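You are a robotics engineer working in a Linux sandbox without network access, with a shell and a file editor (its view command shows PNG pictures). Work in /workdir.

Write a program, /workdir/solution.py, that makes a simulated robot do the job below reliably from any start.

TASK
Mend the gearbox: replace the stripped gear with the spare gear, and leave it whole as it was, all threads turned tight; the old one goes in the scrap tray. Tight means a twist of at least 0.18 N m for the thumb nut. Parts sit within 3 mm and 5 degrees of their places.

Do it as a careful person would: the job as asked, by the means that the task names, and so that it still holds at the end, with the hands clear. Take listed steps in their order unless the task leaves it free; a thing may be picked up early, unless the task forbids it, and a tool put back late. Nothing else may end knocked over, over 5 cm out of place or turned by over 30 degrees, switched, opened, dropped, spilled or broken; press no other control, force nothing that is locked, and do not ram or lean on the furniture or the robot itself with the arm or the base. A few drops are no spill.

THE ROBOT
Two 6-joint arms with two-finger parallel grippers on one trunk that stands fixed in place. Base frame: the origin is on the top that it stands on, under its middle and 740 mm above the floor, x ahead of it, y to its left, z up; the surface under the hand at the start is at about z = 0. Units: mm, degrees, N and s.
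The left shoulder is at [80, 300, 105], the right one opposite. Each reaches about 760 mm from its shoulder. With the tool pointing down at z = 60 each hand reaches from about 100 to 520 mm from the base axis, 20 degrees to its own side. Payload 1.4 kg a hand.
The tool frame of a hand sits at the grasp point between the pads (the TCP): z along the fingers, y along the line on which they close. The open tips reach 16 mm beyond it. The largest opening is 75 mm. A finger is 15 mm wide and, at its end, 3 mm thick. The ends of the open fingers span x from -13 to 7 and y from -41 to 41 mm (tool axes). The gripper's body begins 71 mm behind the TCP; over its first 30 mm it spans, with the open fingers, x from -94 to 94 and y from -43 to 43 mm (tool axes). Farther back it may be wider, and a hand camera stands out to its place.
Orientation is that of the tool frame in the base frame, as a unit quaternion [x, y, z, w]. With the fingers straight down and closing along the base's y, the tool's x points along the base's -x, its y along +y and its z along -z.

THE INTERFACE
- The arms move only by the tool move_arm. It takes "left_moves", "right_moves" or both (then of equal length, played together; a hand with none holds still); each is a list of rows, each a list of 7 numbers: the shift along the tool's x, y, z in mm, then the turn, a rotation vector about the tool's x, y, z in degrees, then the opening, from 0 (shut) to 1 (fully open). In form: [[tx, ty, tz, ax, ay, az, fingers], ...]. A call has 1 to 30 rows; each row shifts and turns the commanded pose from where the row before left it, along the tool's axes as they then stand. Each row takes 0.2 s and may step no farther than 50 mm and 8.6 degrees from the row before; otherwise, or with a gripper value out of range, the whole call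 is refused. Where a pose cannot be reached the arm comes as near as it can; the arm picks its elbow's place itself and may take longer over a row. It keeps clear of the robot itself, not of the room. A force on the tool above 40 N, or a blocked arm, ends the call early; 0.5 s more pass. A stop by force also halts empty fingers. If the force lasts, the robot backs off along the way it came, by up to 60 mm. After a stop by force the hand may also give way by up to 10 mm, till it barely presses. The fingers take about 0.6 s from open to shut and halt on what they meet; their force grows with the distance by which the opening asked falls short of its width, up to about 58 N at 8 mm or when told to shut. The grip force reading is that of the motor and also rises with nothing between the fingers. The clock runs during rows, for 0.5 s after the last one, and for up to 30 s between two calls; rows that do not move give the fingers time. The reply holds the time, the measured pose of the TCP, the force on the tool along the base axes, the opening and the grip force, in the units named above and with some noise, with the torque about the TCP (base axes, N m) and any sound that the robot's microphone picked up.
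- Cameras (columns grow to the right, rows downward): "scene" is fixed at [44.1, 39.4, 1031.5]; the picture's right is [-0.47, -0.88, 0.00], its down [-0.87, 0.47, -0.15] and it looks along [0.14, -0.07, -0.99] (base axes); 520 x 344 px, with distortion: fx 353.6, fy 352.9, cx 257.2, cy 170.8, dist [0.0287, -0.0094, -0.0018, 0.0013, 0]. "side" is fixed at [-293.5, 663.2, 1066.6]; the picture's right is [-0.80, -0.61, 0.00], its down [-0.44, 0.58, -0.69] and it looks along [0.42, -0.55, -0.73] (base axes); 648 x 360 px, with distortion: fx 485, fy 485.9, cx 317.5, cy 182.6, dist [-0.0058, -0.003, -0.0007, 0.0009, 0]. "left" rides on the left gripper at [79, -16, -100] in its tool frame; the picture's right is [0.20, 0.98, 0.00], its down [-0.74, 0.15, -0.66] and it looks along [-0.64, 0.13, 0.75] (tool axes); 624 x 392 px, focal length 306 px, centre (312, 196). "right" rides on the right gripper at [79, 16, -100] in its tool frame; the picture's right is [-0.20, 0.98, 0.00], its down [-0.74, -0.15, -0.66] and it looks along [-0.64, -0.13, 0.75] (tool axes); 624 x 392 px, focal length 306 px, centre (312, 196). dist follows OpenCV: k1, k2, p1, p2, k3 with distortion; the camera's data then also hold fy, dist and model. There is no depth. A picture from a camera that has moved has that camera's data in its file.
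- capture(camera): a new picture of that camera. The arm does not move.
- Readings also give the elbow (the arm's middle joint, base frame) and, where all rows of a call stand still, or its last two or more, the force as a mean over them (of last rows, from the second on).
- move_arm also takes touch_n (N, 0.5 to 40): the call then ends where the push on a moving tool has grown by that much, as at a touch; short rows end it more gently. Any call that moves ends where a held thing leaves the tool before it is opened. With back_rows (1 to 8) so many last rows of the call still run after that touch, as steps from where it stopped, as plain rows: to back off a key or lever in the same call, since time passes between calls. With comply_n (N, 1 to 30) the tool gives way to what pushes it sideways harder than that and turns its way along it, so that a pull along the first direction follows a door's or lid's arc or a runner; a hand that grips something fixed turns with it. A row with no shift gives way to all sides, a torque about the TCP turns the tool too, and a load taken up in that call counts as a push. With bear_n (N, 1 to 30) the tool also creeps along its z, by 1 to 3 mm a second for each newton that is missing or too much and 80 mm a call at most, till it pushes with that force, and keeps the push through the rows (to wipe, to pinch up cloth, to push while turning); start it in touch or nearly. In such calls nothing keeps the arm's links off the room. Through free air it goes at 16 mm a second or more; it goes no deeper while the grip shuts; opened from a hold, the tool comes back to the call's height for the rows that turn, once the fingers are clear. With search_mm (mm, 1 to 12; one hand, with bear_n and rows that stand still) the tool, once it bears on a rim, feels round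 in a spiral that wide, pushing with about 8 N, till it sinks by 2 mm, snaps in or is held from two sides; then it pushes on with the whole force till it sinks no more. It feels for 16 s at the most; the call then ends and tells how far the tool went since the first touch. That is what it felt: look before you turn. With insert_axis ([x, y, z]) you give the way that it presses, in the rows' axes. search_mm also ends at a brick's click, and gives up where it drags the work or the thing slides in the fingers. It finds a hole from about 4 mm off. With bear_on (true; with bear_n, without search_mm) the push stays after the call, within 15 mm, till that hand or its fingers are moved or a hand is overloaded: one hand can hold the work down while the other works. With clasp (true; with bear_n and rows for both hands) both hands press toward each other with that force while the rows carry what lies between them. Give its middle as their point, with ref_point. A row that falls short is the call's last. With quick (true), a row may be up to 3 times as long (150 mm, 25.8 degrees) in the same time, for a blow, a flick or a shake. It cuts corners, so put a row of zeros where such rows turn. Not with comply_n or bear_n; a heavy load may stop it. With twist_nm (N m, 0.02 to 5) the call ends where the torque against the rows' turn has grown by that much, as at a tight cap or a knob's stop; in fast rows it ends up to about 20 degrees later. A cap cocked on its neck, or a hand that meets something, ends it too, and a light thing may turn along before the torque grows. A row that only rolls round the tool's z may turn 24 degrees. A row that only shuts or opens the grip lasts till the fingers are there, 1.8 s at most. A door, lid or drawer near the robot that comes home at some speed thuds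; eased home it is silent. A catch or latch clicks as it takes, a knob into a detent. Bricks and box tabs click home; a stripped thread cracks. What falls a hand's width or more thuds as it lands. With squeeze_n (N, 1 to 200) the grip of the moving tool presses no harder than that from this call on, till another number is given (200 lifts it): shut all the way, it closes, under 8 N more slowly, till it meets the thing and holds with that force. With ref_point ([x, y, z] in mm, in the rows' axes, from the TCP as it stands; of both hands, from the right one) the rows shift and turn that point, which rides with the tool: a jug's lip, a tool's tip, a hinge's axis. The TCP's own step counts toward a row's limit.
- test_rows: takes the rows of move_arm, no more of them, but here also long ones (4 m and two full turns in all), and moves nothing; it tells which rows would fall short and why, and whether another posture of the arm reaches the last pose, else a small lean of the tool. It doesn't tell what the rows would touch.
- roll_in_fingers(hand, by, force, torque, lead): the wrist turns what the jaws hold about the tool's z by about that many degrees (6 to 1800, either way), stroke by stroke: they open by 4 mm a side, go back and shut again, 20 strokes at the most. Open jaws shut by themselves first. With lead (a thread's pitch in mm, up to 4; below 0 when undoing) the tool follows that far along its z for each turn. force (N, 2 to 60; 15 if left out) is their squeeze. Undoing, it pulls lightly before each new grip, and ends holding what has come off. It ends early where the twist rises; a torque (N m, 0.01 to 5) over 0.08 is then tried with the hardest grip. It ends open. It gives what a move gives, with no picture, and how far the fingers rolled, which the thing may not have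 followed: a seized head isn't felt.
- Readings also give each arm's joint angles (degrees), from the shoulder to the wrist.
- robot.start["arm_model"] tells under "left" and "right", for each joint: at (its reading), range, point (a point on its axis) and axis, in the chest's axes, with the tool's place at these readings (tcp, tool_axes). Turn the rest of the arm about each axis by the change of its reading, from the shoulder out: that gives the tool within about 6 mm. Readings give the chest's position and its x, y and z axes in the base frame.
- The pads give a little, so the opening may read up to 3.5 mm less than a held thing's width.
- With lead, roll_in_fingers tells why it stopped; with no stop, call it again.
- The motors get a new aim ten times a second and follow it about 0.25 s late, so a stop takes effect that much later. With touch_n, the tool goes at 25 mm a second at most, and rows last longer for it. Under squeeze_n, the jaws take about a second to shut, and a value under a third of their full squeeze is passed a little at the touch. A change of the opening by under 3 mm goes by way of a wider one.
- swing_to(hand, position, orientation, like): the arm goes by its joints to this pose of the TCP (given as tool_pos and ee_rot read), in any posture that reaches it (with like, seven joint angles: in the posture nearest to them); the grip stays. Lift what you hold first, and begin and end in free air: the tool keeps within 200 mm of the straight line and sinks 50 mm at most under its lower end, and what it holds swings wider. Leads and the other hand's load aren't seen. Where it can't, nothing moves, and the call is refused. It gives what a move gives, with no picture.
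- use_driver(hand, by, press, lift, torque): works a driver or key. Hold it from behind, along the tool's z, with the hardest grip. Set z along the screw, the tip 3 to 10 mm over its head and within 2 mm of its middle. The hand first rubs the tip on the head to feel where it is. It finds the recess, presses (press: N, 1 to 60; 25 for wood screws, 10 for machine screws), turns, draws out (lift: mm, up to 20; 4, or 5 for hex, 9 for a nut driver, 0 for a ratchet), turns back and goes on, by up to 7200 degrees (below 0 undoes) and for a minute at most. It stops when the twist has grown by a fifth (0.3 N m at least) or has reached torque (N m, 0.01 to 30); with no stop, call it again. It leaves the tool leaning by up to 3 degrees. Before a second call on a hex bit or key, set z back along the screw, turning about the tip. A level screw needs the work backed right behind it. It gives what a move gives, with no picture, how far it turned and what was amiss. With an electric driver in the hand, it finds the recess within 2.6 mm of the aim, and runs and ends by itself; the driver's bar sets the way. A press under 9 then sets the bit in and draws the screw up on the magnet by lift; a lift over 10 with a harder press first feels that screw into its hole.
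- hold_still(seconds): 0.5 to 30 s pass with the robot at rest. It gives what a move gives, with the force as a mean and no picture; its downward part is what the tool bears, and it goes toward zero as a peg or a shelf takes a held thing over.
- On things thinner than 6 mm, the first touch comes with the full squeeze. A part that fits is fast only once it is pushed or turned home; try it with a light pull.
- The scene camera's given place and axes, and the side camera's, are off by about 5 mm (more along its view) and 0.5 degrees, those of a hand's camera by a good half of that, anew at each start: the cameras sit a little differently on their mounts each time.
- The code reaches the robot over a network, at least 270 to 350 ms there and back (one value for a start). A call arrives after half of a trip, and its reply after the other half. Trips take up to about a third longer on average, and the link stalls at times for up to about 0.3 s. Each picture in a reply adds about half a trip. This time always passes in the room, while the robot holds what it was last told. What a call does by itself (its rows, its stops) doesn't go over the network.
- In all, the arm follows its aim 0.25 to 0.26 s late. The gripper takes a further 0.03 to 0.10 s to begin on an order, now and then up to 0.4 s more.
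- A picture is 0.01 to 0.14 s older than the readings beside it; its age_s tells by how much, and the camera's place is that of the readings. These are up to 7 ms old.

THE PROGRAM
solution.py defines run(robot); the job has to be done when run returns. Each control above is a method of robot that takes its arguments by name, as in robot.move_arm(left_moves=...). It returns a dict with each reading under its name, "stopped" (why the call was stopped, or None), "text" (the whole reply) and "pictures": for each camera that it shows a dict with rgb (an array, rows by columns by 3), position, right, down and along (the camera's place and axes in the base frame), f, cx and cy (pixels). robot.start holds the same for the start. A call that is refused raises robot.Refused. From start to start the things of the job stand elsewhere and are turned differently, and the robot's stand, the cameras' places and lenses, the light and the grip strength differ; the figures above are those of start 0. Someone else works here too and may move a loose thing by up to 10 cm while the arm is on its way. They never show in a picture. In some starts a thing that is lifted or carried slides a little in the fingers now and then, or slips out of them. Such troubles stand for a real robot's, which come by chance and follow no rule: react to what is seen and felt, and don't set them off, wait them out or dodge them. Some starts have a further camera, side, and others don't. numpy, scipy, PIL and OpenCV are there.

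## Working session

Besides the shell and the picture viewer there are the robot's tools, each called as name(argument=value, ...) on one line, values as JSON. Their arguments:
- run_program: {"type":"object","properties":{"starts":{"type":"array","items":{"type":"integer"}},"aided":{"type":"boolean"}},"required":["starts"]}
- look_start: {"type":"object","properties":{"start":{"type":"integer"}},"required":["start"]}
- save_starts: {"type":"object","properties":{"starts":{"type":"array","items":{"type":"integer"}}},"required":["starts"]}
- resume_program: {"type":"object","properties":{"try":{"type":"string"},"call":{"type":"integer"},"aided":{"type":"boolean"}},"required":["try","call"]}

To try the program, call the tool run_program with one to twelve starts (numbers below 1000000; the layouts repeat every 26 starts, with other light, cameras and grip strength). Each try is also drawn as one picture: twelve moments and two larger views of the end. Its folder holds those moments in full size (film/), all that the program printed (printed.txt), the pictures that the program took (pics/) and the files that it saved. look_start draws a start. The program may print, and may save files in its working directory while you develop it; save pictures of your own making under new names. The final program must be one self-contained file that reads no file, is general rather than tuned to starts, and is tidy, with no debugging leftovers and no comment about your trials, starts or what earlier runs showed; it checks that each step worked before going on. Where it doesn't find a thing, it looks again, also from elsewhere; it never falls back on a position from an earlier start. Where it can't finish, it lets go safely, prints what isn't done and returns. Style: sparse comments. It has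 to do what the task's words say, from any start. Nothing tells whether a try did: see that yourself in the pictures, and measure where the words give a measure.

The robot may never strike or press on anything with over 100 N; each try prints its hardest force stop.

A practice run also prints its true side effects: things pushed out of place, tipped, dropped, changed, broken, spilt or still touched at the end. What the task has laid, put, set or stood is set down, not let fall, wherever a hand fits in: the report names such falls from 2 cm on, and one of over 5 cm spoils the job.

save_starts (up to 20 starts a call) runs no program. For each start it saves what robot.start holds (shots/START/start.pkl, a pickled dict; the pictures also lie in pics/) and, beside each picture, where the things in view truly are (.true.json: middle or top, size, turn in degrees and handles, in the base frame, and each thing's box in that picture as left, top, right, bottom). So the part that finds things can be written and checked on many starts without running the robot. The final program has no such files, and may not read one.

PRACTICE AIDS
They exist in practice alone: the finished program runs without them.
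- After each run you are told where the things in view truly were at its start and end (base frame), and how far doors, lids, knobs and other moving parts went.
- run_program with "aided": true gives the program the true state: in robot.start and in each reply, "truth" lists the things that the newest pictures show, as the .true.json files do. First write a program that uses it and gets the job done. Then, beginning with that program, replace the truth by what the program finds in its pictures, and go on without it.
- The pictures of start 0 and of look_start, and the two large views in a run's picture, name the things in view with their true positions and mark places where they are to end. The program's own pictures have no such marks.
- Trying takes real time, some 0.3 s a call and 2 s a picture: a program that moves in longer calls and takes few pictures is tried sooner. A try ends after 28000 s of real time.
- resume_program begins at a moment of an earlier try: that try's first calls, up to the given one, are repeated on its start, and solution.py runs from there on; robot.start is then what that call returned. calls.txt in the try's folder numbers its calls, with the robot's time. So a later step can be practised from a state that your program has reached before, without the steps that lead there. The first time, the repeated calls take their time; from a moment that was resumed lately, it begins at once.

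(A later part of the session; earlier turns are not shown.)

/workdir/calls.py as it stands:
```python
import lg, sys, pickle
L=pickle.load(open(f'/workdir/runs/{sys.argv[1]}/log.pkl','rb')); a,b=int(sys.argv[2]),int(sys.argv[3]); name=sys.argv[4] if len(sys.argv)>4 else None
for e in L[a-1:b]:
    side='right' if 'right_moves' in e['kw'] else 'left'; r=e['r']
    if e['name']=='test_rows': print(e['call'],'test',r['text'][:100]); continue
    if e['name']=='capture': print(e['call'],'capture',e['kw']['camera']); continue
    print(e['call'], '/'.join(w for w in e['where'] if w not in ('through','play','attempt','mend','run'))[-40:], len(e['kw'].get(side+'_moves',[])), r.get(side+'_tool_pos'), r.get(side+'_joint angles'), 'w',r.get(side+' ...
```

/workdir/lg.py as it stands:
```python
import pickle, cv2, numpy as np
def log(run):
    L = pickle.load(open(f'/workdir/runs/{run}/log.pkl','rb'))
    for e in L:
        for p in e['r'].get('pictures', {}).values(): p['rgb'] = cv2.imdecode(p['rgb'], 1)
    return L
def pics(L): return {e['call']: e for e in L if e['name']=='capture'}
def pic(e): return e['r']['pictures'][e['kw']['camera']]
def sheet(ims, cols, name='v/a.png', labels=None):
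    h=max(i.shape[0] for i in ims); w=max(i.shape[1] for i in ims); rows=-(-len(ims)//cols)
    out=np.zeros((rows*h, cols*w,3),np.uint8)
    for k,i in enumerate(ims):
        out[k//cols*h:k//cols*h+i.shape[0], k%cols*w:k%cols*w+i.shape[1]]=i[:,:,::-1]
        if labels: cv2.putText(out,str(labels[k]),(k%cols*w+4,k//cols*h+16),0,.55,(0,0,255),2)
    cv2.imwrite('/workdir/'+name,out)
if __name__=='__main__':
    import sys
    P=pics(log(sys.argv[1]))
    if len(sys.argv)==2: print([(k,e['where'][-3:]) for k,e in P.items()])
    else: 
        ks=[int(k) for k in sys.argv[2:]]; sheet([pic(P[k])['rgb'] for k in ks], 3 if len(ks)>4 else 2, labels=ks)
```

View /workdir/v/a.png

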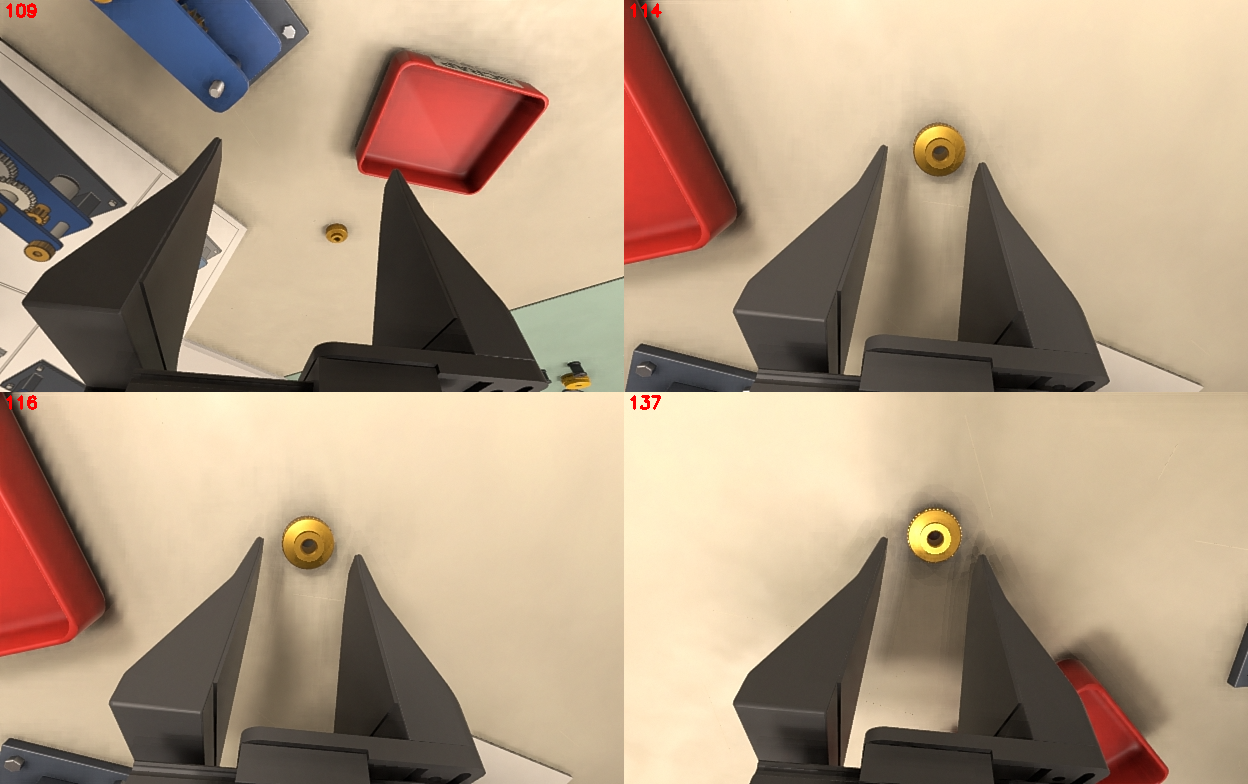

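```bash
cd /workdir && awk -F'[][ ]' '$2>=78 && $2<=236' runs/034_start14/trace.txt | grep -v "sight\|settle" | cut -c1-230 | head -80
```

```text
[78 168s] pull_off True [-0.8  -0.94 16.02] ([399.0, 216.0, 114.0], -101.0, 0)
[78 168s] == park
[79 168s] free_spot [428. 292.   0.] 0
[80 171s]   !! ['heard: thud']
[82 174s] DROP thumb nut [-131   -2   91] -> [-239  -11   10] 40
[82 174s] the thumb nut slipped out of the fingers; trying again
[82 174s] == recover thumb nut
[86 184s] measure thumb nut False 0.01 1 [-0.    0.05  1.09 -0.05 -0.    0.  ] [394.25 216.58  85.5 ] tilt 0.0 ([298.0, 114.0, 92.0], -135.0, 0)
[88 187s] measure thumb nut False 0.06 4 [-0.04 -0.    0.79 -0.   -0.05  0.  ] [394.25 216.58  85.5 ] tilt 0.0 ([298.0, 114.0, 92.0], -135.0, 0)
[88 187s] == remove thumb nut
[88 187s] == find thumb nut
[90 190s] measure thumb nut False 0.57 44 [ 0.41  0.15 -0.01  0.    0.    0.  ] [433.86 264.56   0.  ] tilt 0.0 ([504.0, 343.0, 10.0], 160.0, 40)
[96 204s] make_out thumb nut True [497.85 346.11] [497.46 347.06  12.44] 40 ([504.0, 343.0, 10.0], 160.0, 40)
[96 204s] == rescue thumb nut
[97 204s] any_grasp w 25 lean 5 cam 0.0 heading 95 [-0.    0.    9.55] [-11.66  37.16  80.1   58.01  89.56  87.17]
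[101 212s] track True [496.9  346.18  12.01] ([504.0, 343.0, 10.0], 160.0, 40)
[103 214s] track True [496.72 346.75  12.37] ([504.0, 343.0, 10.0], 160.0, 40)
[105 218s] close_on thumb nut 23.9 42.8 [ 6.79 -0.23 13.96]
[106 219s] == park
[107 219s] free_spot [428. 292.   0.] 0
[108 223s]   !! ['stopped in row 12 (left hand): the held thing left the tool; the commanded pose is now the measured one']
[108 223s] the thumb nut slipped out of the fingers; trying again
[108 223s] == recover thumb nut
[112 232s] measure thumb nut False 0.01 1 [ 0.   -0.03 -0.62  0.04  0.    0.  ] [394.25 216.58  85.5 ] tilt 0.0 ([439.0, 280.0, 7.0], 108.0, 180)
[114 236s] measure thumb nut False 0.08 5 [-0.05  0.01  1.07 -0.01 -0.06  0.  ] [394.25 216.58  85.5 ] tilt 0.0 ([439.0, 280.0, 7.0], 108.0, 180)
[114 236s] == remove thumb nut
[114 236s] == find thumb nut
[116 239s] measure thumb nut False 0.00 0 None [470.08 326.8    0.  ] tilt 0.0 ([439.0, 280.0, 7.0], 108.0, 180)
[122 253s] make_out thumb nut True [440.24 283.12] [432.35 280.5    6.57] 177 ([439.0, 280.0, 7.0], 108.0, 180)
[123 253s] measure thumb nut True 0.62 40 [ 1.38 -1.22 -0.09 -0.   -0.    0.  ] [432.61 282.33  -3.07] tilt 0.0 ([439.0, 280.0, 7.0], 108.0, 180)
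[123 253s] inverted thumb nut ([439.0, 280.0, 7.0], 108.0, 180)
[123 253s] == rescue thumb nut
[124 253s] any_grasp w 25 lean 30 cam 0.5 heading 126 [0.   0.   6.55] [-15.4   18.92 120.06  31.3   61.52 108.72]
[128 263s] track True [432.41 280.22   6.59] ([439.0, 280.0, 7.0], 108.0, 180)
[130 264s] track True [431.76 278.65   6.73] ([439.0, 280.0, 7.0], 108.0, 180)
[134 271s] close_on thumb nut 23.7 42.2 [2.   0.13 2.11]
[135 272s] == park
[136 272s] free_spot [412. 292.   0.] 106
[144 293s] lower 4.2 [-0.1, 0.6, 1.8] [411.56 289.26  22.84] 44
[146 296s] == find thumb nut
[148 302s] measure thumb nut False 0.00 0 None [411.66 289.25  19.93] tilt 105.9 ([419.0, 285.0, 12.0], 167.0, 87)
[154 316s] make_out thumb nut True [413.52 286.11] [412.54 283.11  13.84] 87 ([419.0, 285.0, 12.0], 167.0, 87)
[154 316s] == rescue thumb nut
[155 316s] any_grasp w 25 lean 14 cam 0.2 heading 92 [-0.    0.    9.55] [-10.52  24.46 102.85  53.01  76.13  76.65]
[159 324s] track True [412.54 283.11  13.84] ([419.0, 285.0, 12.0], 167.0, 87)
[160 324s] track True [412.54 283.11  13.84] ([419.0, 285.0, 12.0], 167.0, 87)
[164 331s] close_on thumb nut 24.0 43.0 [-9.    0.15  4.22]
[165 332s] == park
[166 332s] free_spot [412. 308.   0.] 56
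[172 344s] lower 11.3 [0.5, 0.4, 0.5] [412.29 303.31  27.98] 43
[173 344s] free_spot [300. 276.   0.] 56
[179 359s] lower 10.6 [0.0, 0.0, 4.3] [299.45 271.49  27.22] 44
[180 359s] free_spot [412. 404.   0.] 56
[187 376s] lower 12.0 [0.1, 0.2, 1.8] [413.49 399.69  28.7 ] 43
[187 376s] the thumb nut could not be set down; trying again
[187 376s] == recover thumb nut
[187 376s] == park
[188 376s] free_spot [300. 372.   0.] 56
[195 392s] lower 12.0 [0.6, 2.8, 2.2] [301.97 367.95  28.59] 44
[196 392s] free_spot [220. 212.   0.] 56
[197 396s]   !! ['heard: thud']
[199 399s] DROP thumb nut [-116 -176  108] -> [-123 -159    7] 180
[199 399s] the thumb nut slipped out of the fingers; trying again
[199 399s] == recover thumb nut
[203 409s] measure thumb nut False 0.03 2 [-0.03  0.08  2.01 -0.09 -0.04 -0.  ] [394.25 216.58  85.5 ] tilt 0.0 ([298.0, 114.0, 92.0], -135.0, 0)
[205 412s] measure thumb nut False 0.05 3 [-0.04 -0.02  0.63  0.02 -0.04 -0.  ] [394.25 216.58  85.5 ] tilt 0.0 ([298.0, 114.0, 92.0], -135.0, 0)
[205 412s] == remove thumb nut
[205 412s] == find thumb nut
[207 416s] measure thumb nut True 0.80 55 [ 7.67 -1.16 -2.61  0.    0.01  0.  ] [308.73 365.28  -2.61] tilt 0.0 ([317.0, 365.0, 7.0], -53.0, 180)
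[207 416s] inverted thumb nut ([317.0, 365.0, 7.0], -53.0, 180)
[207 416s] == rescue thumb nut
[207 416s] the thumb nut lies where the fingers do not get at it; trying again
[207 416s] == recover thumb nut
[211 425s] measure thumb nut False 0.00 0 [-0.   -0.01 -0.15  0.01 -0.   -0.  ] [394.25 216.58  85.5 ] tilt 0.0 ([298.0, 114.0, 92.0], -135.0, 0)
[213 428s] measure thumb nut False 0.06 4 [-0.04 -0.01  0.61  0.01 -0.04  0.  ] [394.25 216.58  85.5 ] tilt 0.0 ([298.0, 114.0, 92.0], -135.0, 0)
[213 428s] == remove thumb nut
[213 428s] == find thumb nut
[215 432s] measure thumb nut True 0.80 55 [ 0.68 -0.02 -1.22  0.01  0.    0.  ] [309.41 365.26  -3.84] tilt 0.0 ([317.0, 365.0, 7.0], -53.0, 180)
[215 432s] inverted thumb nut ([317.0, 365.0, 7.0], -53.0, 180)
[215 432s] == rescue thumb nut
```

View /workdir/runs/034_start14/film.png

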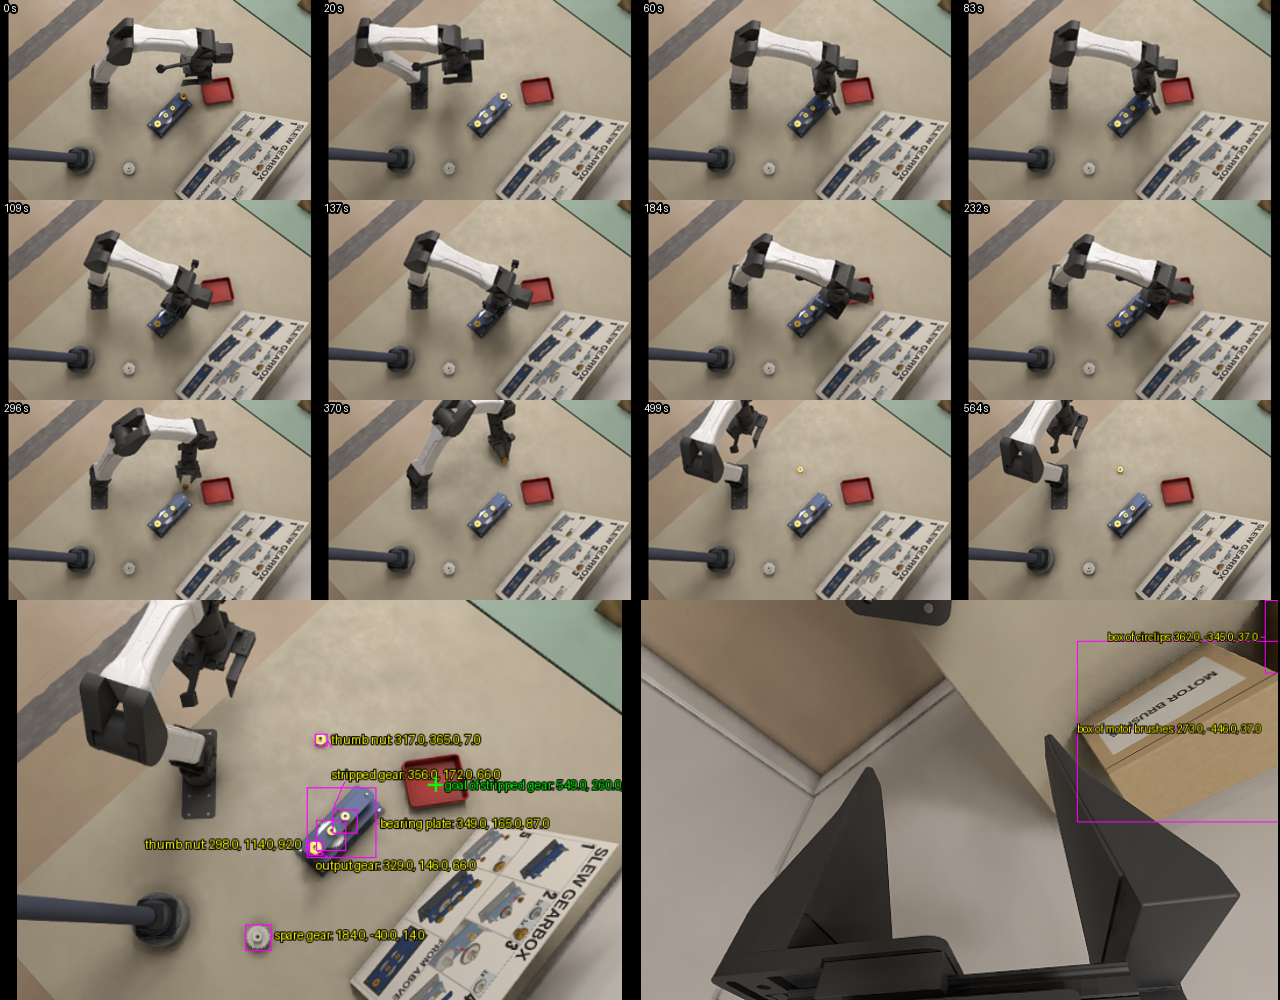

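```bash
cd /workdir && python calls.py 034_start14 136 146 nut | cut -c1-200; python calls.py 034_start14 158 180 nut | cut -c1-200; grep "survey" runs/034_start14/trace.txt;  python lg.py 034_start14 130 150 159 160
```

```text
136 test every row is in reach
137 right/rescue/park/carry/follow/move/move 30 [422.7, 287.7, 52.4] [5.5, 31.2, 0.0, 81.5, 68.8, 89.8, -31.3] w 23.6 41.3 [-6.8, 1.3, -2.0] 0.08 ([424.0, 287.0, 40.0], -52.0, 149) ([298.0, 114.0, 92.
138 right/rescue/park/carry/follow/move/move 19 [420.0, 289.4, 50.4] [-11.1, 28.1, 0.0, 90.5, 74.5, 48.2, -109.3] w 23.6 40.9 [-5.0, -3.5, -0.9] 0.03 ([419.0, 281.0, 43.0], -137.0, 106) ([298.0, 114.0
139 ve/set_right/rescue/park/lower/move/move 4 [420.0, 289.3, 43.0] [-11.1, 28.7, 0.0, 91.4, 73.2, 48.2, -109.3] w 23.6 41.7 [3.1, 0.6, 0.1] -0.01 ([419.0, 281.0, 35.0], -137.0, 106) ([298.0, 114.0, 9
140 ve/set_right/rescue/park/lower/move/move 3 [419.6, 288.7, 35.8] [-11.0, 28.9, 0.0, 92.7, 71.5, 48.2, -109.4] w 23.6 41.6 [3.8, 0.8, 0.3] 0.0 ([419.0, 281.0, 28.0], -137.0, 106) ([298.0, 114.0, 92.
141 ve/set_right/rescue/park/lower/move/move 3 [420.2, 289.9, 28.3] [-11.2, 29.6, 0.0, 93.5, 70.1, 48.2, -109.5] w 23.6 41.6 [-0.3, -0.8, 3.0] 0.02 ([419.0, 281.0, 21.0], -137.0, 106) ([298.0, 114.0, 
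142 ve/set_right/rescue/park/lower/move/move 3 [420.0, 289.5, 21.1] [-11.2, 30.1, 0.0, 94.4, 68.7, 48.2, -109.4] w 23.6 41.1 [0.6, -0.1, 1.1] -0.02 ([419.0, 281.0, 14.0], -137.0, 106) ([298.0, 114.0, 
143 ve/set_right/rescue/park/lower/move/move 3 [420.5, 289.1, 20.6] [-11.2, 30.2, 0.0, 94.6, 68.4, 47.8, -109.4] w 23.6 41.3 [1.9, 1.6, 4.9] -0.01 ([419.0, 281.0, 14.0], -138.0, 105) ([298.0, 114.0, 9
144 ve/set_right/rescue/park/lower/move/move 1 [419.9, 289.0, 21.1] [-11.3, 30.1, 0.0, 94.5, 68.6, 47.8, -109.4] w 23.6 41.4 [-0.1, 0.6, 1.8] -0.02 ([419.0, 281.0, 14.0], -138.0, 105) ([298.0, 114.0, 
145 e/set_right/rescue/park/let_go/grip/move 1 [420.1, 289.1, 19.8] [-11.3, 30.1, 0.0, 94.8, 68.2, 47.7, -109.4] w 40.3 0.0 [0.2, 0.1, -0.1] 0.02 ([419.0, 285.0, 12.0], 167.0, 87) ([298.0, 114.0, 92.0
146 ove/set_right/rescue/park/go_toward/move 5 [419.2, 301.4, 44.2] [-13.2, 29.9, 0.0, 89.6, 76.0, 48.0, -111.9] w 40.3 0.1 [2.1, -0.5, -0.8] 0.06 ([419.0, 285.0, 12.0], 167.0, 87) ([298.0, 114.0, 92.
158 ove/set_right/rescue/settle/correct/move 2 [415.9, 288.8, 41.9] [-11.4, 22.6, 0.0, 100.1, 57.8, 76.1, 75.4] w 40.2 0.0 [-1.3, -1.9, 0.7] 0.05 ([419.0, 285.0, 12.0], 167.0, 87) ([298.0, 114.0, 92.0
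159 capture left
160 capture left
161 le>/remove/set_right/rescue/correct/move 6 [417.9, 285.7, 19.0] [-10.9, 24.4, 0.0, 103.1, 52.7, 75.9, 76.3] w 40.2 0.0 [-1.3, -0.3, 1.5] 0.01 ([419.0, 285.0, 12.0], 167.0, 87) ([298.0, 114.0, 92.0
162 ove/set_right/rescue/settle/correct/move 1 [416.9, 281.8, 17.7] [-10.3, 24.6, 0.0, 103.2, 52.8, 76.0, 77.0] w 40.2 0.1 [-5.0, -0.3, -0.4] 0.0 ([419.0, 285.0, 12.0], 167.0, 87) ([298.0, 114.0, 92.0
163 ove/set_right/rescue/settle/correct/move 1 [417.5, 282.9, 18.0] [-10.4, 24.5, 0.0, 103.1, 52.9, 76.3, 77.0] w 40.2 0.0 [0.0, 0.0, 0.1] -0.02 ([419.0, 285.0, 12.0], 167.0, 87) ([298.0, 114.0, 92.0]
164 move/set_right/rescue/close_on/grip/move 1 [418.2, 283.4, 18.4] [-10.5, 24.5, 0.0, 103.0, 52.8, 76.3, 76.9] w 24.0 43.0 [3.3, 0.5, -0.1] -0.02 ([419.0, 284.0, 12.0], 178.0, 90) ([298.0, 114.0, 92.
165 odule>/remove/set_right/rescue/move/move 3 [417.9, 283.2, 37.8] [-10.4, 23.3, 0.0, 100.0, 57.5, 76.3, 76.9] w 24.0 42.8 [-0.1, 0.0, -2.2] -0.04 ([419.0, 284.0, 31.0], 178.0, 90) ([298.0, 114.0, 92
166 test every row is in reach
167 right/rescue/park/carry/follow/move/move 14 [418.1, 302.4, 48.5] [-22.6, 38.2, 0.0, 90.0, 71.6, 50.2, 59.6] w 24.0 42.6 [0.1, -0.2, 0.2] -0.02 ([419.0, 300.0, 42.0], 114.0, 60) ([298.0, 114.0, 92.
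168 ve/set_right/rescue/park/lower/move/move 4 [418.3, 302.8, 41.0] [-22.7, 39.0, 0.0, 90.5, 70.4, 50.2, 59.4] w 24.0 42.5 [0.4, 0.9, 0.5] 0.02 ([419.0, 300.0, 35.0], 114.0, 60) ([298.0, 114.0, 92.0],
169 ve/set_right/rescue/park/lower/move/move 4 [418.2, 302.9, 33.7] [-22.7, 39.7, 0.0, 91.2, 69.0, 50.2, 59.3] w 24.0 42.4 [-0.9, -0.7, 1.0] 0.01 ([419.0, 300.0, 28.0], 114.0, 60) ([298.0, 114.0, 92.0
170 ve/set_right/rescue/park/lower/move/move 3 [418.0, 303.0, 27.0] [-22.7, 40.4, 0.0, 91.7, 67.8, 50.2, 59.3] w 24.0 42.6 [-0.3, 0.8, 1.5] -0.04 ([419.0, 300.0, 21.0], 114.0, 60) ([298.0, 114.0, 92.0
171 ve/set_right/rescue/park/lower/move/move 3 [418.1, 303.0, 26.7] [-22.7, 40.4, 0.0, 91.7, 67.8, 50.2, 59.4] w 23.9 42.2 [0.0, -1.1, 3.9] -0.12 ([419.0, 300.0, 21.0], 114.0, 60) ([298.0, 114.0, 92.0
172 ve/set_right/rescue/park/lower/move/move 1 [418.3, 302.5, 27.2] [-22.6, 40.3, 0.0, 91.7, 67.8, 50.2, 59.5] w 23.9 42.5 [0.5, 0.4, 0.5] -0.11 ([419.0, 300.0, 21.0], 114.0, 60) ([298.0, 114.0, 92.0]
173 test every row is in reach
174 right/rescue/park/carry/follow/move/move 29 [305.8, 271.6, 49.8] [-24.0, 21.0, 0.0, 118.0, 67.0, 53.3, 49.7] w 23.9 42.1 [-0.9, -0.1, 1.1] -0.03 ([306.0, 269.0, 43.0], 107.0, 60) ([298.0, 114.0, 9
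175 ve/set_right/rescue/park/lower/move/move 4 [305.7, 271.6, 41.8] [-24.1, 22.0, 0.0, 118.8, 65.2, 53.3, 49.7] w 23.5 41.4 [-0.1, 0.8, 0.2] -0.02 ([306.0, 270.0, 32.0], 111.0, 59) ([298.0, 114.0, 92.
176 ve/set_right/rescue/park/lower/move/move 4 [306.4, 271.7, 34.1] [-24.0, 23.2, 0.0, 119.2, 63.6, 53.3, 49.6] w 23.5 41.7 [-0.8, -0.4, 1.8] -0.08 ([307.0, 270.0, 25.0], 111.0, 59) ([298.0, 114.0, 92
177 ve/set_right/rescue/park/lower/move/move 4 [305.6, 271.9, 27.3] [-24.2, 24.1, 0.0, 119.9, 62.1, 53.3, 49.6] w 23.5 42.4 [0.4, -0.1, 2.9] -0.11 ([306.0, 270.0, 18.0], 111.0, 59) ([298.0, 114.0, 92.
178 ve/set_right/rescue/park/lower/move/move 3 [305.7, 271.9, 27.0] [-24.2, 24.1, 0.0, 119.9, 62.0, 53.3, 49.6] w 23.5 41.5 [0.0, -0.3, 6.2] -0.19 ([307.0, 270.0, 18.0], 111.0, 59) ([298.0, 114.0, 92.
179 ve/set_right/rescue/park/lower/move/move 1 [305.8, 271.8, 27.3] [-24.1, 24.1, 0.0, 119.9, 62.1, 53.3, 49.6] w 23.5 41.7 [0.0, 0.0, 4.3] -0.13 ([307.0, 270.0, 18.0], 111.0, 59) ([298.0, 114.0, 92.0
180 test every row is in reach
[18 46s] survey [343.57 165.44] -134.7 [179.21 -39.38] [543.41 259.83] [-0.08 -0.61  0.54 -0.47  0.21  1.93 -5.57 -0.06 -0.16 -0.7   0.09  0.06 -0.1   0.09 -0.03]
```

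View /workdir/v/a.png

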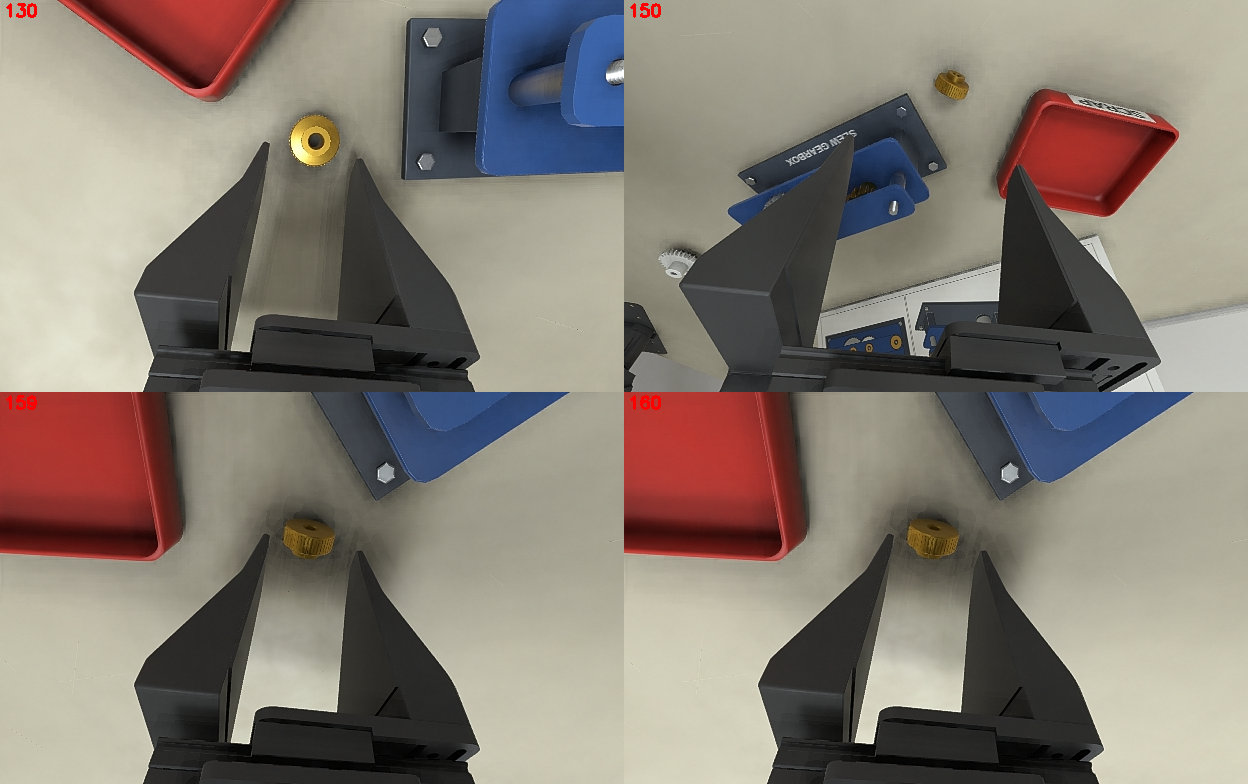

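```bash
cd /workdir && awk -F'[][ ]' '$2>=300 && $2<=640' runs/034_start15/trace.txt | grep -v "sight\|settle" | cut -c1-210 | head -130
```

```text
[301 567s] push False -20 64.2 [6.3, -2.7, 7.0]
[303 570s] push False -15 63.7 [2.0, -0.3, 4.2]
[305 572s] push False -10 63.5 [2.3, -0.8, 4.2]
[307 575s] push False -5 62.0 [0.7, -1.6, 3.3]
[309 579s] push True -12 53.0 [2.7, -0.7, 3.1]
[314 584s] measure spare gear True 1.00 30 [ 0.09 -0.15  0.42  0.3   0.13 -0.  ] [356.07 170.33  52.42] tilt 0.3 ([356.0, 172.0, 66.0], -56.0, 0)
[314 584s] == install bearing plate
[314 584s] == find bearing plate
[316 589s] measure bearing plate True 0.89 194 [ 6.8  -0.15  0.68 -0.04 -0.01  0.06] [287.23 282.24   0.68] tilt 0.0 ([281.0, 275.0, 7.0], -134.0, 0)
[317 589s] approach [287.23 282.24] (np.float64(-39.48824658618537), 0)
[319 593s] measure bearing plate False 0.00 0 [0. 0. 0. 0. 0. 0.] [287.23 282.24   0.68] tilt 0.0 ([246.0, 357.0, 7.0], -130.0, 0)
[319 593s] measure bearing plate False 0.00 0 [0. 0. 0. 0. 0. 0.] [287.23 282.24   0.68] tilt 0.0 ([246.0, 357.0, 7.0], -130.0, 0)
[319 593s] the bearing plate is no longer where it was seen; trying again
[319 593s] == recover bearing plate
[323 599s] measure bearing plate False 0.23 41 [-0.02 -0.16 -2.93  0.05 -0.02 -0.01] [356.25 170.29  81.7 ] tilt 0.0 ([245.0, 359.0, 7.0], -130.0, 0)
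[325 602s] measure bearing plate False 0.05 6 [-0.04 -0.03 -0.42 -0.04  0.04 -0.03] [356.25 170.29  81.7 ] tilt 0.0 ([245.0, 359.0, 7.0], -130.0, 0)
[325 602s] == install bearing plate
[325 602s] == find bearing plate
[327 606s] measure bearing plate True 0.63 169 [-3.71 -0.14  3.62 -0.   -0.01 -0.48] [250.77 366.09   3.62] tilt 0.0 ([245.0, 359.0, 7.0], -130.0, 0)
[328 606s] approach [250.77 366.09] (105, 0)
[331 615s] measure bearing plate False 0.54 128 [-0.03 -1.09 -0.74  0.02  0.02 -0.31] [250.77 366.09   3.62] tilt 0.0 ([245.0, 359.0, 7.0], -130.0, 0)
[331 615s] measure bearing plate False 0.53 127 [-0.25 -0.84 -1.23  0.7   0.94  0.09] [250.77 366.09   3.62] tilt 0.0 ([245.0, 359.0, 7.0], -130.0, 0)
[331 615s] the bearing plate is no longer where it was seen; trying again
[331 615s] == recover bearing plate
[336 628s] measure bearing plate False 0.22 38 [ 0.03 -0.19 -4.31 -0.21  0.12 -0.04] [356.25 170.29  81.7 ] tilt 0.0 ([245.0, 359.0, 7.0], -130.0, 0)
[338 631s] measure bearing plate False 0.04 5 [-0.02 -0.1  -1.1   0.09  0.03 -0.02] [356.25 170.29  81.7 ] tilt 0.0 ([245.0, 359.0, 7.0], -130.0, 0)
[338 631s] == install bearing plate
[338 631s] == find bearing plate
[340 635s] measure bearing plate True 0.89 227 [16.49 -0.34  1.53 -0.02 -0.04 -0.03] [250.42 366.61   1.53] tilt 0.0 ([245.0, 359.0, 7.0], -130.0, 0)
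[340 635s] == rescue bearing plate
[341 635s] any_grasp w 18 lean 0 cam 0.0 heading -14 [ 0.  -0.  11.4] [-19.18  -1.76 131.1   48.58  87.61 -14.3 ]
[346 644s] track True [244.04 356.6    3.41] ([245.0, 359.0, 7.0], -130.0, 0)
[348 646s] track True [244.53 356.99   3.71] ([245.0, 359.0, 7.0], -130.0, 0)
[353 653s] close_on bearing plate 16.7 49.5 [ 1.28 -0.44 20.11]
[354 654s] == park
[355 654s] free_spot [268. 244.   0.] 0
[357 658s] measure bearing plate True 0.82 130 [ 0.28 -1.42 -0.36  0.49  0.2  -0.03] [267.79 244.84  31.7 ] tilt 0.3 ([262.0, 239.0, 38.0], -132.0, 0)
[363 668s] lower 0.8 [1.5, -0.2, 4.0] [270.72 243.63  21.44] 0
[366 671s] measure bearing plate True 0.92 180 [-2.74 -4.31  0.79 -0.04 -0.04  0.47] [266.86 248.8    1.74] tilt 0.1 ([262.0, 242.0, 7.0], -132.0, 0)
[366 671s] == find bearing plate
[368 674s] measure bearing plate True 0.90 198 [-1.78  0.09 -0.83 -0.03 -0.04  0.25] [268.11 250.07   0.92] tilt 0.0 ([262.0, 242.0, 7.0], -132.0, 0)
[369 674s] approach [268.11 250.07] (np.float64(-28.034963378527294), 0)
[371 679s] measure bearing plate True 0.94 229 [ 1.68  1.25 -0.03 -0.06  0.04 -0.27] [267.94 247.98   0.9 ] tilt 0.1 ([262.0, 242.0, 7.0], -132.0, 0)
[375 683s] measure bearing plate True 0.96 222 [ 0.57 -0.75  0.34 -0.08  0.03  0.04] [267.   248.05   1.24] tilt 0.2 ([262.0, 242.0, 7.0], -132.0, 0)
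[379 688s] measure bearing plate True 0.89 209 [-1.2  -0.24  0.02 -0.07  0.07  0.23] [267.62 249.11   1.27] tilt 0.3 ([262.0, 242.0, 7.0], -132.0, 0)
[382 692s] close_on bearing plate 16.9 49.6 [ 1.24 -0.03 20.2 ]
[384 694s] measure bearing plate True 0.94 196 [-0.56 -0.08 -0.12  0.1  -0.07  0.12] [267.3  249.77  22.45] tilt 0.7 ([262.0, 243.0, 28.0], -132.0, 0)
[387 700s] DROP bearing plate [-12 -37  96] -> [ -6 -61   7] 0
[387 700s] the bearing plate slipped out of the fingers; trying again
[387 700s] == recover bearing plate
[391 705s] measure bearing plate False 0.22 40 [-0.06 -0.15 -3.33  0.07  0.02 -0.03] [356.25 170.29  81.7 ] tilt 0.0 ([310.0, 210.0, 7.0], -135.0, 0)
[393 709s] measure bearing plate False 0.04 5 [ 0.05 -0.05 -1.8  -0.02 -0.02  0.04] [356.25 170.29  81.7 ] tilt 0.0 ([310.0, 210.0, 7.0], -135.0, 0)
[393 709s] == install bearing plate
[393 709s] == find bearing plate
[395 711s] measure bearing plate False 0.00 0 None [357.27 170.06   0.  ] tilt 0.0 ([310.0, 210.0, 7.0], -135.0, 0)
[401 726s] make_out bearing plate True [304.88 200.92] [309.86 207.99  11.64] 179 ([310.0, 210.0, 7.0], -135.0, 0)
[402 726s] measure bearing plate True 0.90 227 [12.06 -0.62  0.23 -0.03 -0.03  0.28] [316.63 216.51   0.23] tilt 0.0 ([310.0, 210.0, 7.0], -135.0, 0)
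[403 726s] approach [316.63 216.51] (105, 30)
[405 734s] measure bearing plate True 0.95 249 [ 2.2  -0.2   1.13 -0.06 -0.08 -0.  ] [314.95 215.09   1.36] tilt 0.1 ([310.0, 210.0, 7.0], -135.0, 0)
[407 736s] measure bearing plate True 0.93 242 [ 0.41  0.65 -0.63 -0.09 -0.06 -0.07] [315.12 214.34   0.73] tilt 0.2 ([310.0, 210.0, 7.0], -135.0, 0)
[415 745s] measure bearing plate True 0.95 238 [ 0.61  2.36 -1.08 -0.1   0.01 -1.14] [316.36 212.24  -0.36] tilt 0.3 ([311.0, 207.0, 7.0], -136.0, 0)
[420 751s] close_on bearing plate 16.8 50.0 [-6.5  -0.8  20.37]
[422 753s] measure bearing plate True 0.92 221 [ 2.43  0.57 -0.5   0.05  0.21  0.8 ] [313.77 210.51  14.33] tilt 1.7 ([309.0, 207.0, 20.0], -135.0, 1)
[422 753s] == park
[423 753s] free_spot [268. 292.   0.] 0
[425 760s] measure bearing plate True 0.93 225 [ 0.08 -0.04 -0.11 -0.31  0.07 -0.12] [266.32 293.    26.66] tilt 1.9 ([262.0, 289.0, 32.0], -133.0, 1)
[430 768s] lower -0.2 [1.8, 1.4, 4.2] [266.39 295.91  22.75] 32
[433 772s] measure bearing plate True 0.92 244 [-18.7    0.57   2.25  -0.09  -0.15  -0.25] [260.46 288.42   2.25] tilt 0.2 ([257.0, 284.0, 7.0], -133.0, 0)
[433 772s] == find bearing plate
[435 777s] measure bearing plate True 0.89 203 [-3.07  0.25 -1.02 -0.05 -0.03  0.09] [262.74 290.5    1.26] tilt 0.1 ([257.0, 284.0, 7.0], -133.0, 0)
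[436 777s] approach [262.74 290.5 ] (np.float64(-40.29564404798913), 0)
[438 782s] measure bearing plate True 0.95 227 [-0.01  0.52 -0.3  -0.07  0.11 -0.08] [263.13 290.15   0.96] tilt 0.1 ([257.0, 284.0, 7.0], -133.0, 0)
[441 785s] measure bearing plate True 0.95 221 [-0.19 -0.46  0.14 -0.06  0.04  0.32] [262.92 290.61   1.11] tilt 0.2 ([257.0, 284.0, 7.0], -133.0, 0)
[444 788s] measure bearing plate True 0.93 210 [ 0.59 -0.13  0.02 -0.07 -0.03 -0.08] [262.42 290.27   1.13] tilt 0.3 ([257.0, 284.0, 7.0], -133.0, 0)
[446 791s] close_on bearing plate 17.0 50.2 [ 1.75 -0.04 20.64]
[448 793s] measure bearing plate True 0.93 194 [-0.6   0.28  0.35 -0.11  0.07 -0.23] [261.6  291.73  19.29] tilt 0.9 ([256.0, 285.0, 24.0], -133.0, 0)
[451 801s] DROP bearing plate [-13   4  91] -> [ -23 -158    7] 180
[451 801s] the bearing plate slipped out of the fingers; trying again
[451 801s] == recover bearing plate
[455 806s] measure bearing plate False 0.23 40 [-0.07 -0.17 -3.78 -0.01  0.07 -0.04] [356.25 170.29  81.7 ] tilt 0.0 ([253.0, 291.0, 7.0], -131.0, 180)
[457 809s] measure bearing plate False 0.03 4 [ 0.06 -0.02 -1.67 -0.04  0.11 -0.02] [356.25 170.29  81.7 ] tilt 0.0 ([253.0, 291.0, 7.0], -131.0, 180)
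[457 809s] == install bearing plate
[457 809s] == find bearing plate
[459 812s] measure bearing plate False 0.00 0 None [359.5  168.17   0.  ] tilt 0.0 ([253.0, 291.0, 7.0], -131.0, 180)
[465 826s] make_out bearing plate True [301.78 341.88] [252.01 289.5   12.16] 175 ([253.0, 291.0, 7.0], -131.0, 180)
[466 826s] measure bearing plate True 0.62 73 [-0.52 -0.77 -0.33 -0.   -0.   -0.37] [258.69 298.61   9.93] tilt 0.0 ([253.0, 291.0, 7.0], -131.0, 180)
[466 826s] inverted bearing plate ([253.0, 291.0, 7.0], -131.0, 180)
[466 826s] == rescue bearing plate
[467 826s] any_grasp w 28 lean 29 cam 0.5 heading 43 [-31.15  -0.     1.9 ] [-21.44  27.06 108.6   70.02  77.36  25.72]
[471 837s] track True [250.93 289.39  12.5 ] ([253.0, 291.0, 7.0], -131.0, 180)
[472 837s] track True [250.93 289.39  12.5 ] ([253.0, 291.0, 7.0], -131.0, 180)
[477 845s] close_on bearing plate 27.6 51.0 [27.42  4.13 21.83]
[478 847s] == park
[480 847s] free_spot [268. 260.   0.] 70
[482 861s]   !! ['stopped in row 26 (left hand): the force on the tool passed its limit at 46 N (the readings are from after the stop); the commanded pose is now the measured one']
[494 888s] lower -5.5 [1.7, 1.7, 13.1] [248.1  212.13  18.48] 11
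[496 892s] == find bearing plate
[498 896s] measure bearing plate False 0.23 59 [-12.55 -10.26   3.52  -0.    -0.    -7.27] [266.66 236.85   2.03] tilt 5.2 ([215.0, 181.0, 7.0], -141.0, 180)
[504 910s] make_out bearing plate True [246.66 205.65] [215.25 177.96  12.04] 177 ([215.0, 181.0, 7.0], -141.0, 180)
[505 910s] measure bearing plate False 0.52 122 [-0.9   1.77  2.62  0.02  0.   -0.83] [206.87 171.09  13.41] tilt 177.2 ([215.0, 181.0, 7.0], -141.0, 180)
[505 910s] == rescue bearing plate
[506 910s] any_grasp w 28 lean 37 cam 0.6 heading 66 [52.65  0.    1.9 ] [ -0.69  23.91 118.63  65.27  64.26  32.11]
[511 923s] track True [220.12 186.09   8.99] ([216.0, 181.0, 7.0], -140.0, 180)
[514 926s] track True [212.66 179.92  12.58] ([216.0, 181.0, 7.0], -140.0, 180)
[519 933s] close_on bearing plate 27.3 50.3 [40.33 -0.11 38.75]
[520 935s] == park
[522 935s] free_spot [316. 308.   0.] 60
[528 955s] lower -1.6 [-0.1, 0.2, 12.0] [289.59 251.69  18.11] 13
[530 959s] == find bearing plate
[532 963s] measure bearing plate True 0.91 224 [-0.38 -0.04  0.65  0.04 -0.01 -0.02] [311.01 281.95   0.65] tilt 0.0 ([318.0, 291.0, 7.0], 56.0, 0)
[533 963s] approach [311.01 281.95] (np.float64(-29.61675820537539), 0)
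[535 968s] measure bearing plate True 0.94 230 [-1.38 -0.26  0.15  0.08 -0.05 -0.07] [310.46 280.66   0.8 ] tilt 0.1 ([318.0, 291.0, 7.0], 56.0, 0)
[539 972s] measure bearing plate True 0.95 223 [ 1.09  0.91  0.39  0.06 -0.06  0.13] [310.32 282.06   1.2 ] tilt 0.2 ([318.0, 291.0, 7.0], 56.0, 0)
[544 978s] measure bearing plate True 0.91 212 [ 0.07 -0.37  0.07  0.04 -0.03  0.1 ] [310.66 281.92   1.27] tilt 0.3 ([318.0, 292.0, 7.0], 56.0, 0)
[545 980s] close_on bearing plate 16.8 50.2 [ 1.28 -0.58 20.35]
[547 981s] measure bearing plate True 0.94 197 [ 1.11  0.19  0.06 -0.58 -0.02  0.18] [308.45 272.44  17.05] tilt 3.0 ([317.0, 284.0, 22.0], 57.0, 3)
[547 981s] == park
[548 981s] free_spot [236. 244.   0.] 0
[550 985s] measure bearing plate True 0.94 199 [ 0.02 -0.04 -0.04  0.41 -0.01  0.  ] [237.08 232.05  30.14] tilt 3.4 ([245.0, 243.0, 35.0], 55.0, 4)
[556 995s] lower -1.3 [-0.5, -1.2, 3.2] [238.43 233.22  21.8 ] 2
[559 998s] measure bearing plate True 0.96 226 [-0.48  0.25 -0.04  0.07 -0.02  0.02] [237.27 233.53   1.1 ] tilt 0.1 ([245.0, 244.0, 7.0], 55.0, 0)
[559 998s] == find bearing plate
[561 1002s] measure bearing plate True 0.91 214 [ 0.01  0.32  0.9   0.03  0.01 -0.04] [238.42 234.48   0.9 ] tilt 0.0 ([245.0, 244.0, 7.0], 55.0, 0)
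[562 1002s] approach [238.42 234.48] (np.float64(-14.277140090447915), 0)
[564 1005s] measure bearing plate True 0.94 227 [-1.54 -0.05  0.02  0.07 -0.07 -0.1 ] [237.59 233.18   0.92] tilt 0.1 ([245.0, 244.0, 7.0], 55.0, 0)
[567 1008s] measure bearing plate True 0.92 218 [ 1.04  0.31  0.38  0.04 -0.06  0.05] [237.92 234.21   1.31] tilt 0.2 ([245.0, 244.0, 7.0], 55.0, 0)
[570 1012s] measure bearing plate True 0.89 209 [-0.29  0.12 -0.11  0.04 -0.02  0.11] [237.66 234.04   1.2 ] tilt 0.2 ([245.0, 244.0, 7.0], 55.0, 0)
[571 1014s] close_on bearing plate 16.7 49.9 [ 1.66 -0.01 20.37]
[573 1015s] measure bearing plate True 0.95 200 [ 0.54  0.15  0.11 -0.42  0.1   0.04] [236.04 228.65  20.99] tilt 2.4 ([244.0, 239.0, 26.0], 56.0, 2)
[573 1015s] == park
```

```bash
cd /workdir && python calls.py 034_start15 477 496 plate | cut -c1-220; python calls.py 034_start15 519 530 plate | cut -c1-220
```

```text
477 etch/set_right/rescue/close_on/grip/move 1 [284.7, 325.4, 16.5] [-21.4, 26.4, 0.0, 109.0, 69.6, 76.2, 25.6] w 27.6 51.0 [1.4, 4.1, 6.0] -0.03 ([254.0, 286.0, 7.0], -130.0, 179)
478 ll/pick/fetch/set_right/rescue/move/move 4 [284.8, 326.2, 31.5] [-21.4, 24.7, 0.0, 107.6, 72.6, 76.4, 25.7] w 27.6 50.2 [-1.9, -1.0, -1.2] 0.02 ([254.0, 287.0, 21.0], -130.0, 179)
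479 test every row is in reach
480 test every row is in reach
481 right/rescue/park/carry/follow/move/move 27 [293.7, 287.1, 141.3] [43.3, -19.7, 0.0, 136.3, 61.3, 166.2, 85.0] w 27.6 50.2 [0.6, 2.1, 0.4] -0.01 ([315.0, 310.0, 100.0], 57.0, 74)
482 ck/fetch/set_right/rescue/park/move/move 28 [293.7, 287.9, 134.5] [33.7, -24.8, 0.0, 132.5, 55.8, 148.2, 68.3] w 27.6 50.1 [-0.8, 0.4, 1.9] -0.01 ([309.0, 310.0, 88.0], 66.0, 80)
483 ch/set_right/rescue/park/lower/move/move 30 [245.8, 221.1, 117.9] [18.9, -19.1, 0.0, 121.0, 69.3, 98.1, 60.1] w 27.6 50.1 [-1.1, 0.0, -2.9] -0.03 ([231.0, 211.0, 69.0], -137.0, 128)
484 ch/set_right/rescue/park/lower/move/move 1 [244.3, 219.6, 118.4] [18.3, -18.8, 0.0, 120.9, 69.6, 96.6, 59.5] w 27.6 49.5 [1.6, -3.2, -0.7] -0.1 ([229.0, 208.0, 69.0], -137.0, 129)
485 ch/set_right/rescue/park/lower/move/move 9 [244.9, 216.4, 107.0] [18.6, -19.2, 0.0, 123.7, 66.3, 96.1, 59.6] w 27.6 50.2 [1.8, 1.0, 7.0] -0.08 ([228.0, 204.0, 60.0], -135.0, 133)
486 ch/set_right/rescue/park/lower/move/move 5 [247.2, 215.4, 96.3] [18.7, -19.2, 0.0, 126.2, 63.2, 96.1, 59.8] w 27.6 49.5 [1.1, 3.6, 9.0] -0.12 ([228.0, 200.0, 53.0], -135.0, 139)
487 ch/set_right/rescue/park/lower/move/move 5 [248.1, 213.3, 83.8] [19.1, -18.8, 0.0, 128.8, 60.1, 96.0, 60.2] w 27.6 49.6 [0.8, 1.8, 5.2] -0.05 ([226.0, 195.0, 45.0], -135.0, 146)
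488 ch/set_right/rescue/park/lower/move/move 6 [247.5, 211.1, 71.8] [19.5, -18.2, 0.0, 131.2, 57.3, 95.9, 60.9] w 27.6 49.2 [1.1, 1.9, 5.7] -0.08 ([223.0, 190.0, 38.0], -136.0, 152)
489 ch/set_right/rescue/park/lower/move/move 5 [247.1, 209.3, 59.6] [19.8, -17.5, 0.0, 133.6, 54.4, 95.7, 61.2] w 27.5 50.1 [2.4, 0.2, 4.5] -0.03 ([221.0, 187.0, 30.0], -136.0, 157)
490 ch/set_right/rescue/park/lower/move/move 5 [245.3, 209.2, 44.6] [20.0, -16.7, 0.0, 136.5, 50.9, 95.7, 61.5] w 27.5 50.0 [0.3, 0.6, 2.6] 0.04 ([217.0, 185.0, 21.0], -136.0, 164)
491 ch/set_right/rescue/park/lower/move/move 6 [245.9, 208.3, 30.6] [20.3, -15.3, 0.0, 138.8, 47.3, 95.8, 61.6] w 27.5 50.3 [0.0, 1.7, 3.9] -0.03 ([216.0, 184.0, 12.0], -137.0, 171)
492 ch/set_right/rescue/park/lower/move/move 6 [246.5, 208.2, 19.9] [20.3, -14.3, 0.0, 140.8, 44.0, 95.9, 61.6] w 27.5 50.0 [0.7, 2.2, 6.7] -0.05 ([216.0, 183.0, 8.0], -138.0, 177)
493 ch/set_right/rescue/park/lower/move/move 5 [246.3, 208.0, 19.4] [20.4, -14.3, 0.0, 141.0, 43.9, 96.0, 61.7] w 27.5 49.9 [0.4, 2.8, 18.7] -0.02 ([216.0, 183.0, 8.0], -138.0, 177)
494 ch/set_right/rescue/park/lower/move/move 1 [246.3, 208.0, 19.7] [20.4, -14.4, 0.0, 140.9, 44.0, 96.1, 61.7] w 27.5 49.7 [1.7, 1.7, 13.1] -0.06 ([216.0, 183.0, 8.0], -138.0, 177)
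495 h/set_right/rescue/park/let_go/grip/move 1 [248.6, 206.7, 21.1] [20.3, -14.7, 0.0, 140.8, 43.5, 95.7, 61.7] w 42.3 0.0 [1.2, -0.3, 1.0] -0.01 ([214.0, 184.0, 7.0], -138.0, 180)
496 tch/set_right/rescue/park/go_toward/move 6 [239.1, 188.6, 45.1] [22.5, -16.8, 0.0, 137.0, 49.8, 91.8, 63.8] w 42.3 0.0 [-2.9, -0.6, -3.9] 0.09 ([215.0, 181.0, 7.0], -141.0, 180)
519 etch/set_right/rescue/close_on/grip/move 1 [248.2, 209.8, 17.6] [-0.8, 23.3, 0.0, 119.5, 65.3, 64.4, 32.1] w 27.3 50.3 [0.8, 0.4, 0.3] -0.01 ([214.0, 181.0, 7.0], -140.0, 180)
520 ll/pick/fetch/set_right/rescue/move/move 4 [246.1, 197.0, 32.6] [0.8, 22.3, 0.0, 118.7, 68.0, 61.1, 31.8] w 27.3 50.0 [-4.4, 0.4, -1.0] -0.04 ([212.0, 168.0, 23.0], -140.0, 177)
521 test every row is in reach
522 test every row is in reach
523 right/rescue/park/carry/follow/move/move 30 [309.7, 306.2, 139.8] [31.9, -16.2, 0.0, 129.5, 61.8, 157.8, 87.5] w 27.3 49.9 [2.5, -2.0, 1.3] -0.03 ([328.0, 329.0, 101.0], 50.0, 74)
524 right/rescue/park/carry/follow/move/move 2 [308.3, 304.3, 121.2] [34.8, -12.6, 0.0, 133.7, 60.6, 162.3, 94.3] w 27.3 50.0 [0.2, 0.8, 1.3] -0.01 ([330.0, 329.0, 85.0], 51.0, 69)
525 ck/fetch/set_right/rescue/park/move/move 25 [289.4, 250.0, 23.0] [8.6, -8.8, 0.0, 135.6, 43.3, 98.2, 63.5] w 27.6 50.2 [1.2, -1.1, 1.9] 0.09 ([317.0, 293.0, 14.0], 55.0, 5)
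526 ch/set_right/rescue/park/lower/move/move 6 [289.1, 249.1, 19.1] [8.7, -8.3, 0.0, 136.2, 42.3, 98.2, 63.5] w 27.5 50.1 [0.7, 1.5, 12.0] 0.05 ([317.0, 293.0, 12.0], 56.0, 4)
527 ch/set_right/rescue/park/lower/move/move 2 [289.0, 249.0, 18.8] [8.7, -8.3, 0.0, 136.3, 42.2, 98.2, 63.5] w 27.5 49.7 [0.4, 0.3, 17.8] 0.04 ([317.0, 293.0, 12.0], 56.0, 4)
528 ch/set_right/rescue/park/lower/move/move 1 [289.1, 249.6, 19.1] [8.6, -8.3, 0.0, 136.2, 42.3, 98.1, 63.5] w 27.5 49.8 [-0.1, 0.2, 12.0] 0.0 ([317.0, 293.0, 12.0], 56.0, 4)
529 h/set_right/rescue/park/let_go/grip/move 1 [294.7, 246.4, 20.6] [8.6, -8.5, 0.0, 136.3, 40.9, 97.3, 63.4] w 42.4 0.0 [0.1, 1.0, 11.7] 0.06 ([318.0, 291.0, 7.0], 56.0, 0)
530 tch/set_right/rescue/park/go_toward/move 6 [287.3, 232.9, 44.2] [9.6, -11.1, 0.0, 132.9, 47.7, 94.0, 65.3] w 42.4 0.1 [-4.2, -0.2, -2.4] 0.05 ([318.0, 291.0, 7.0], 56.0, 0)
```

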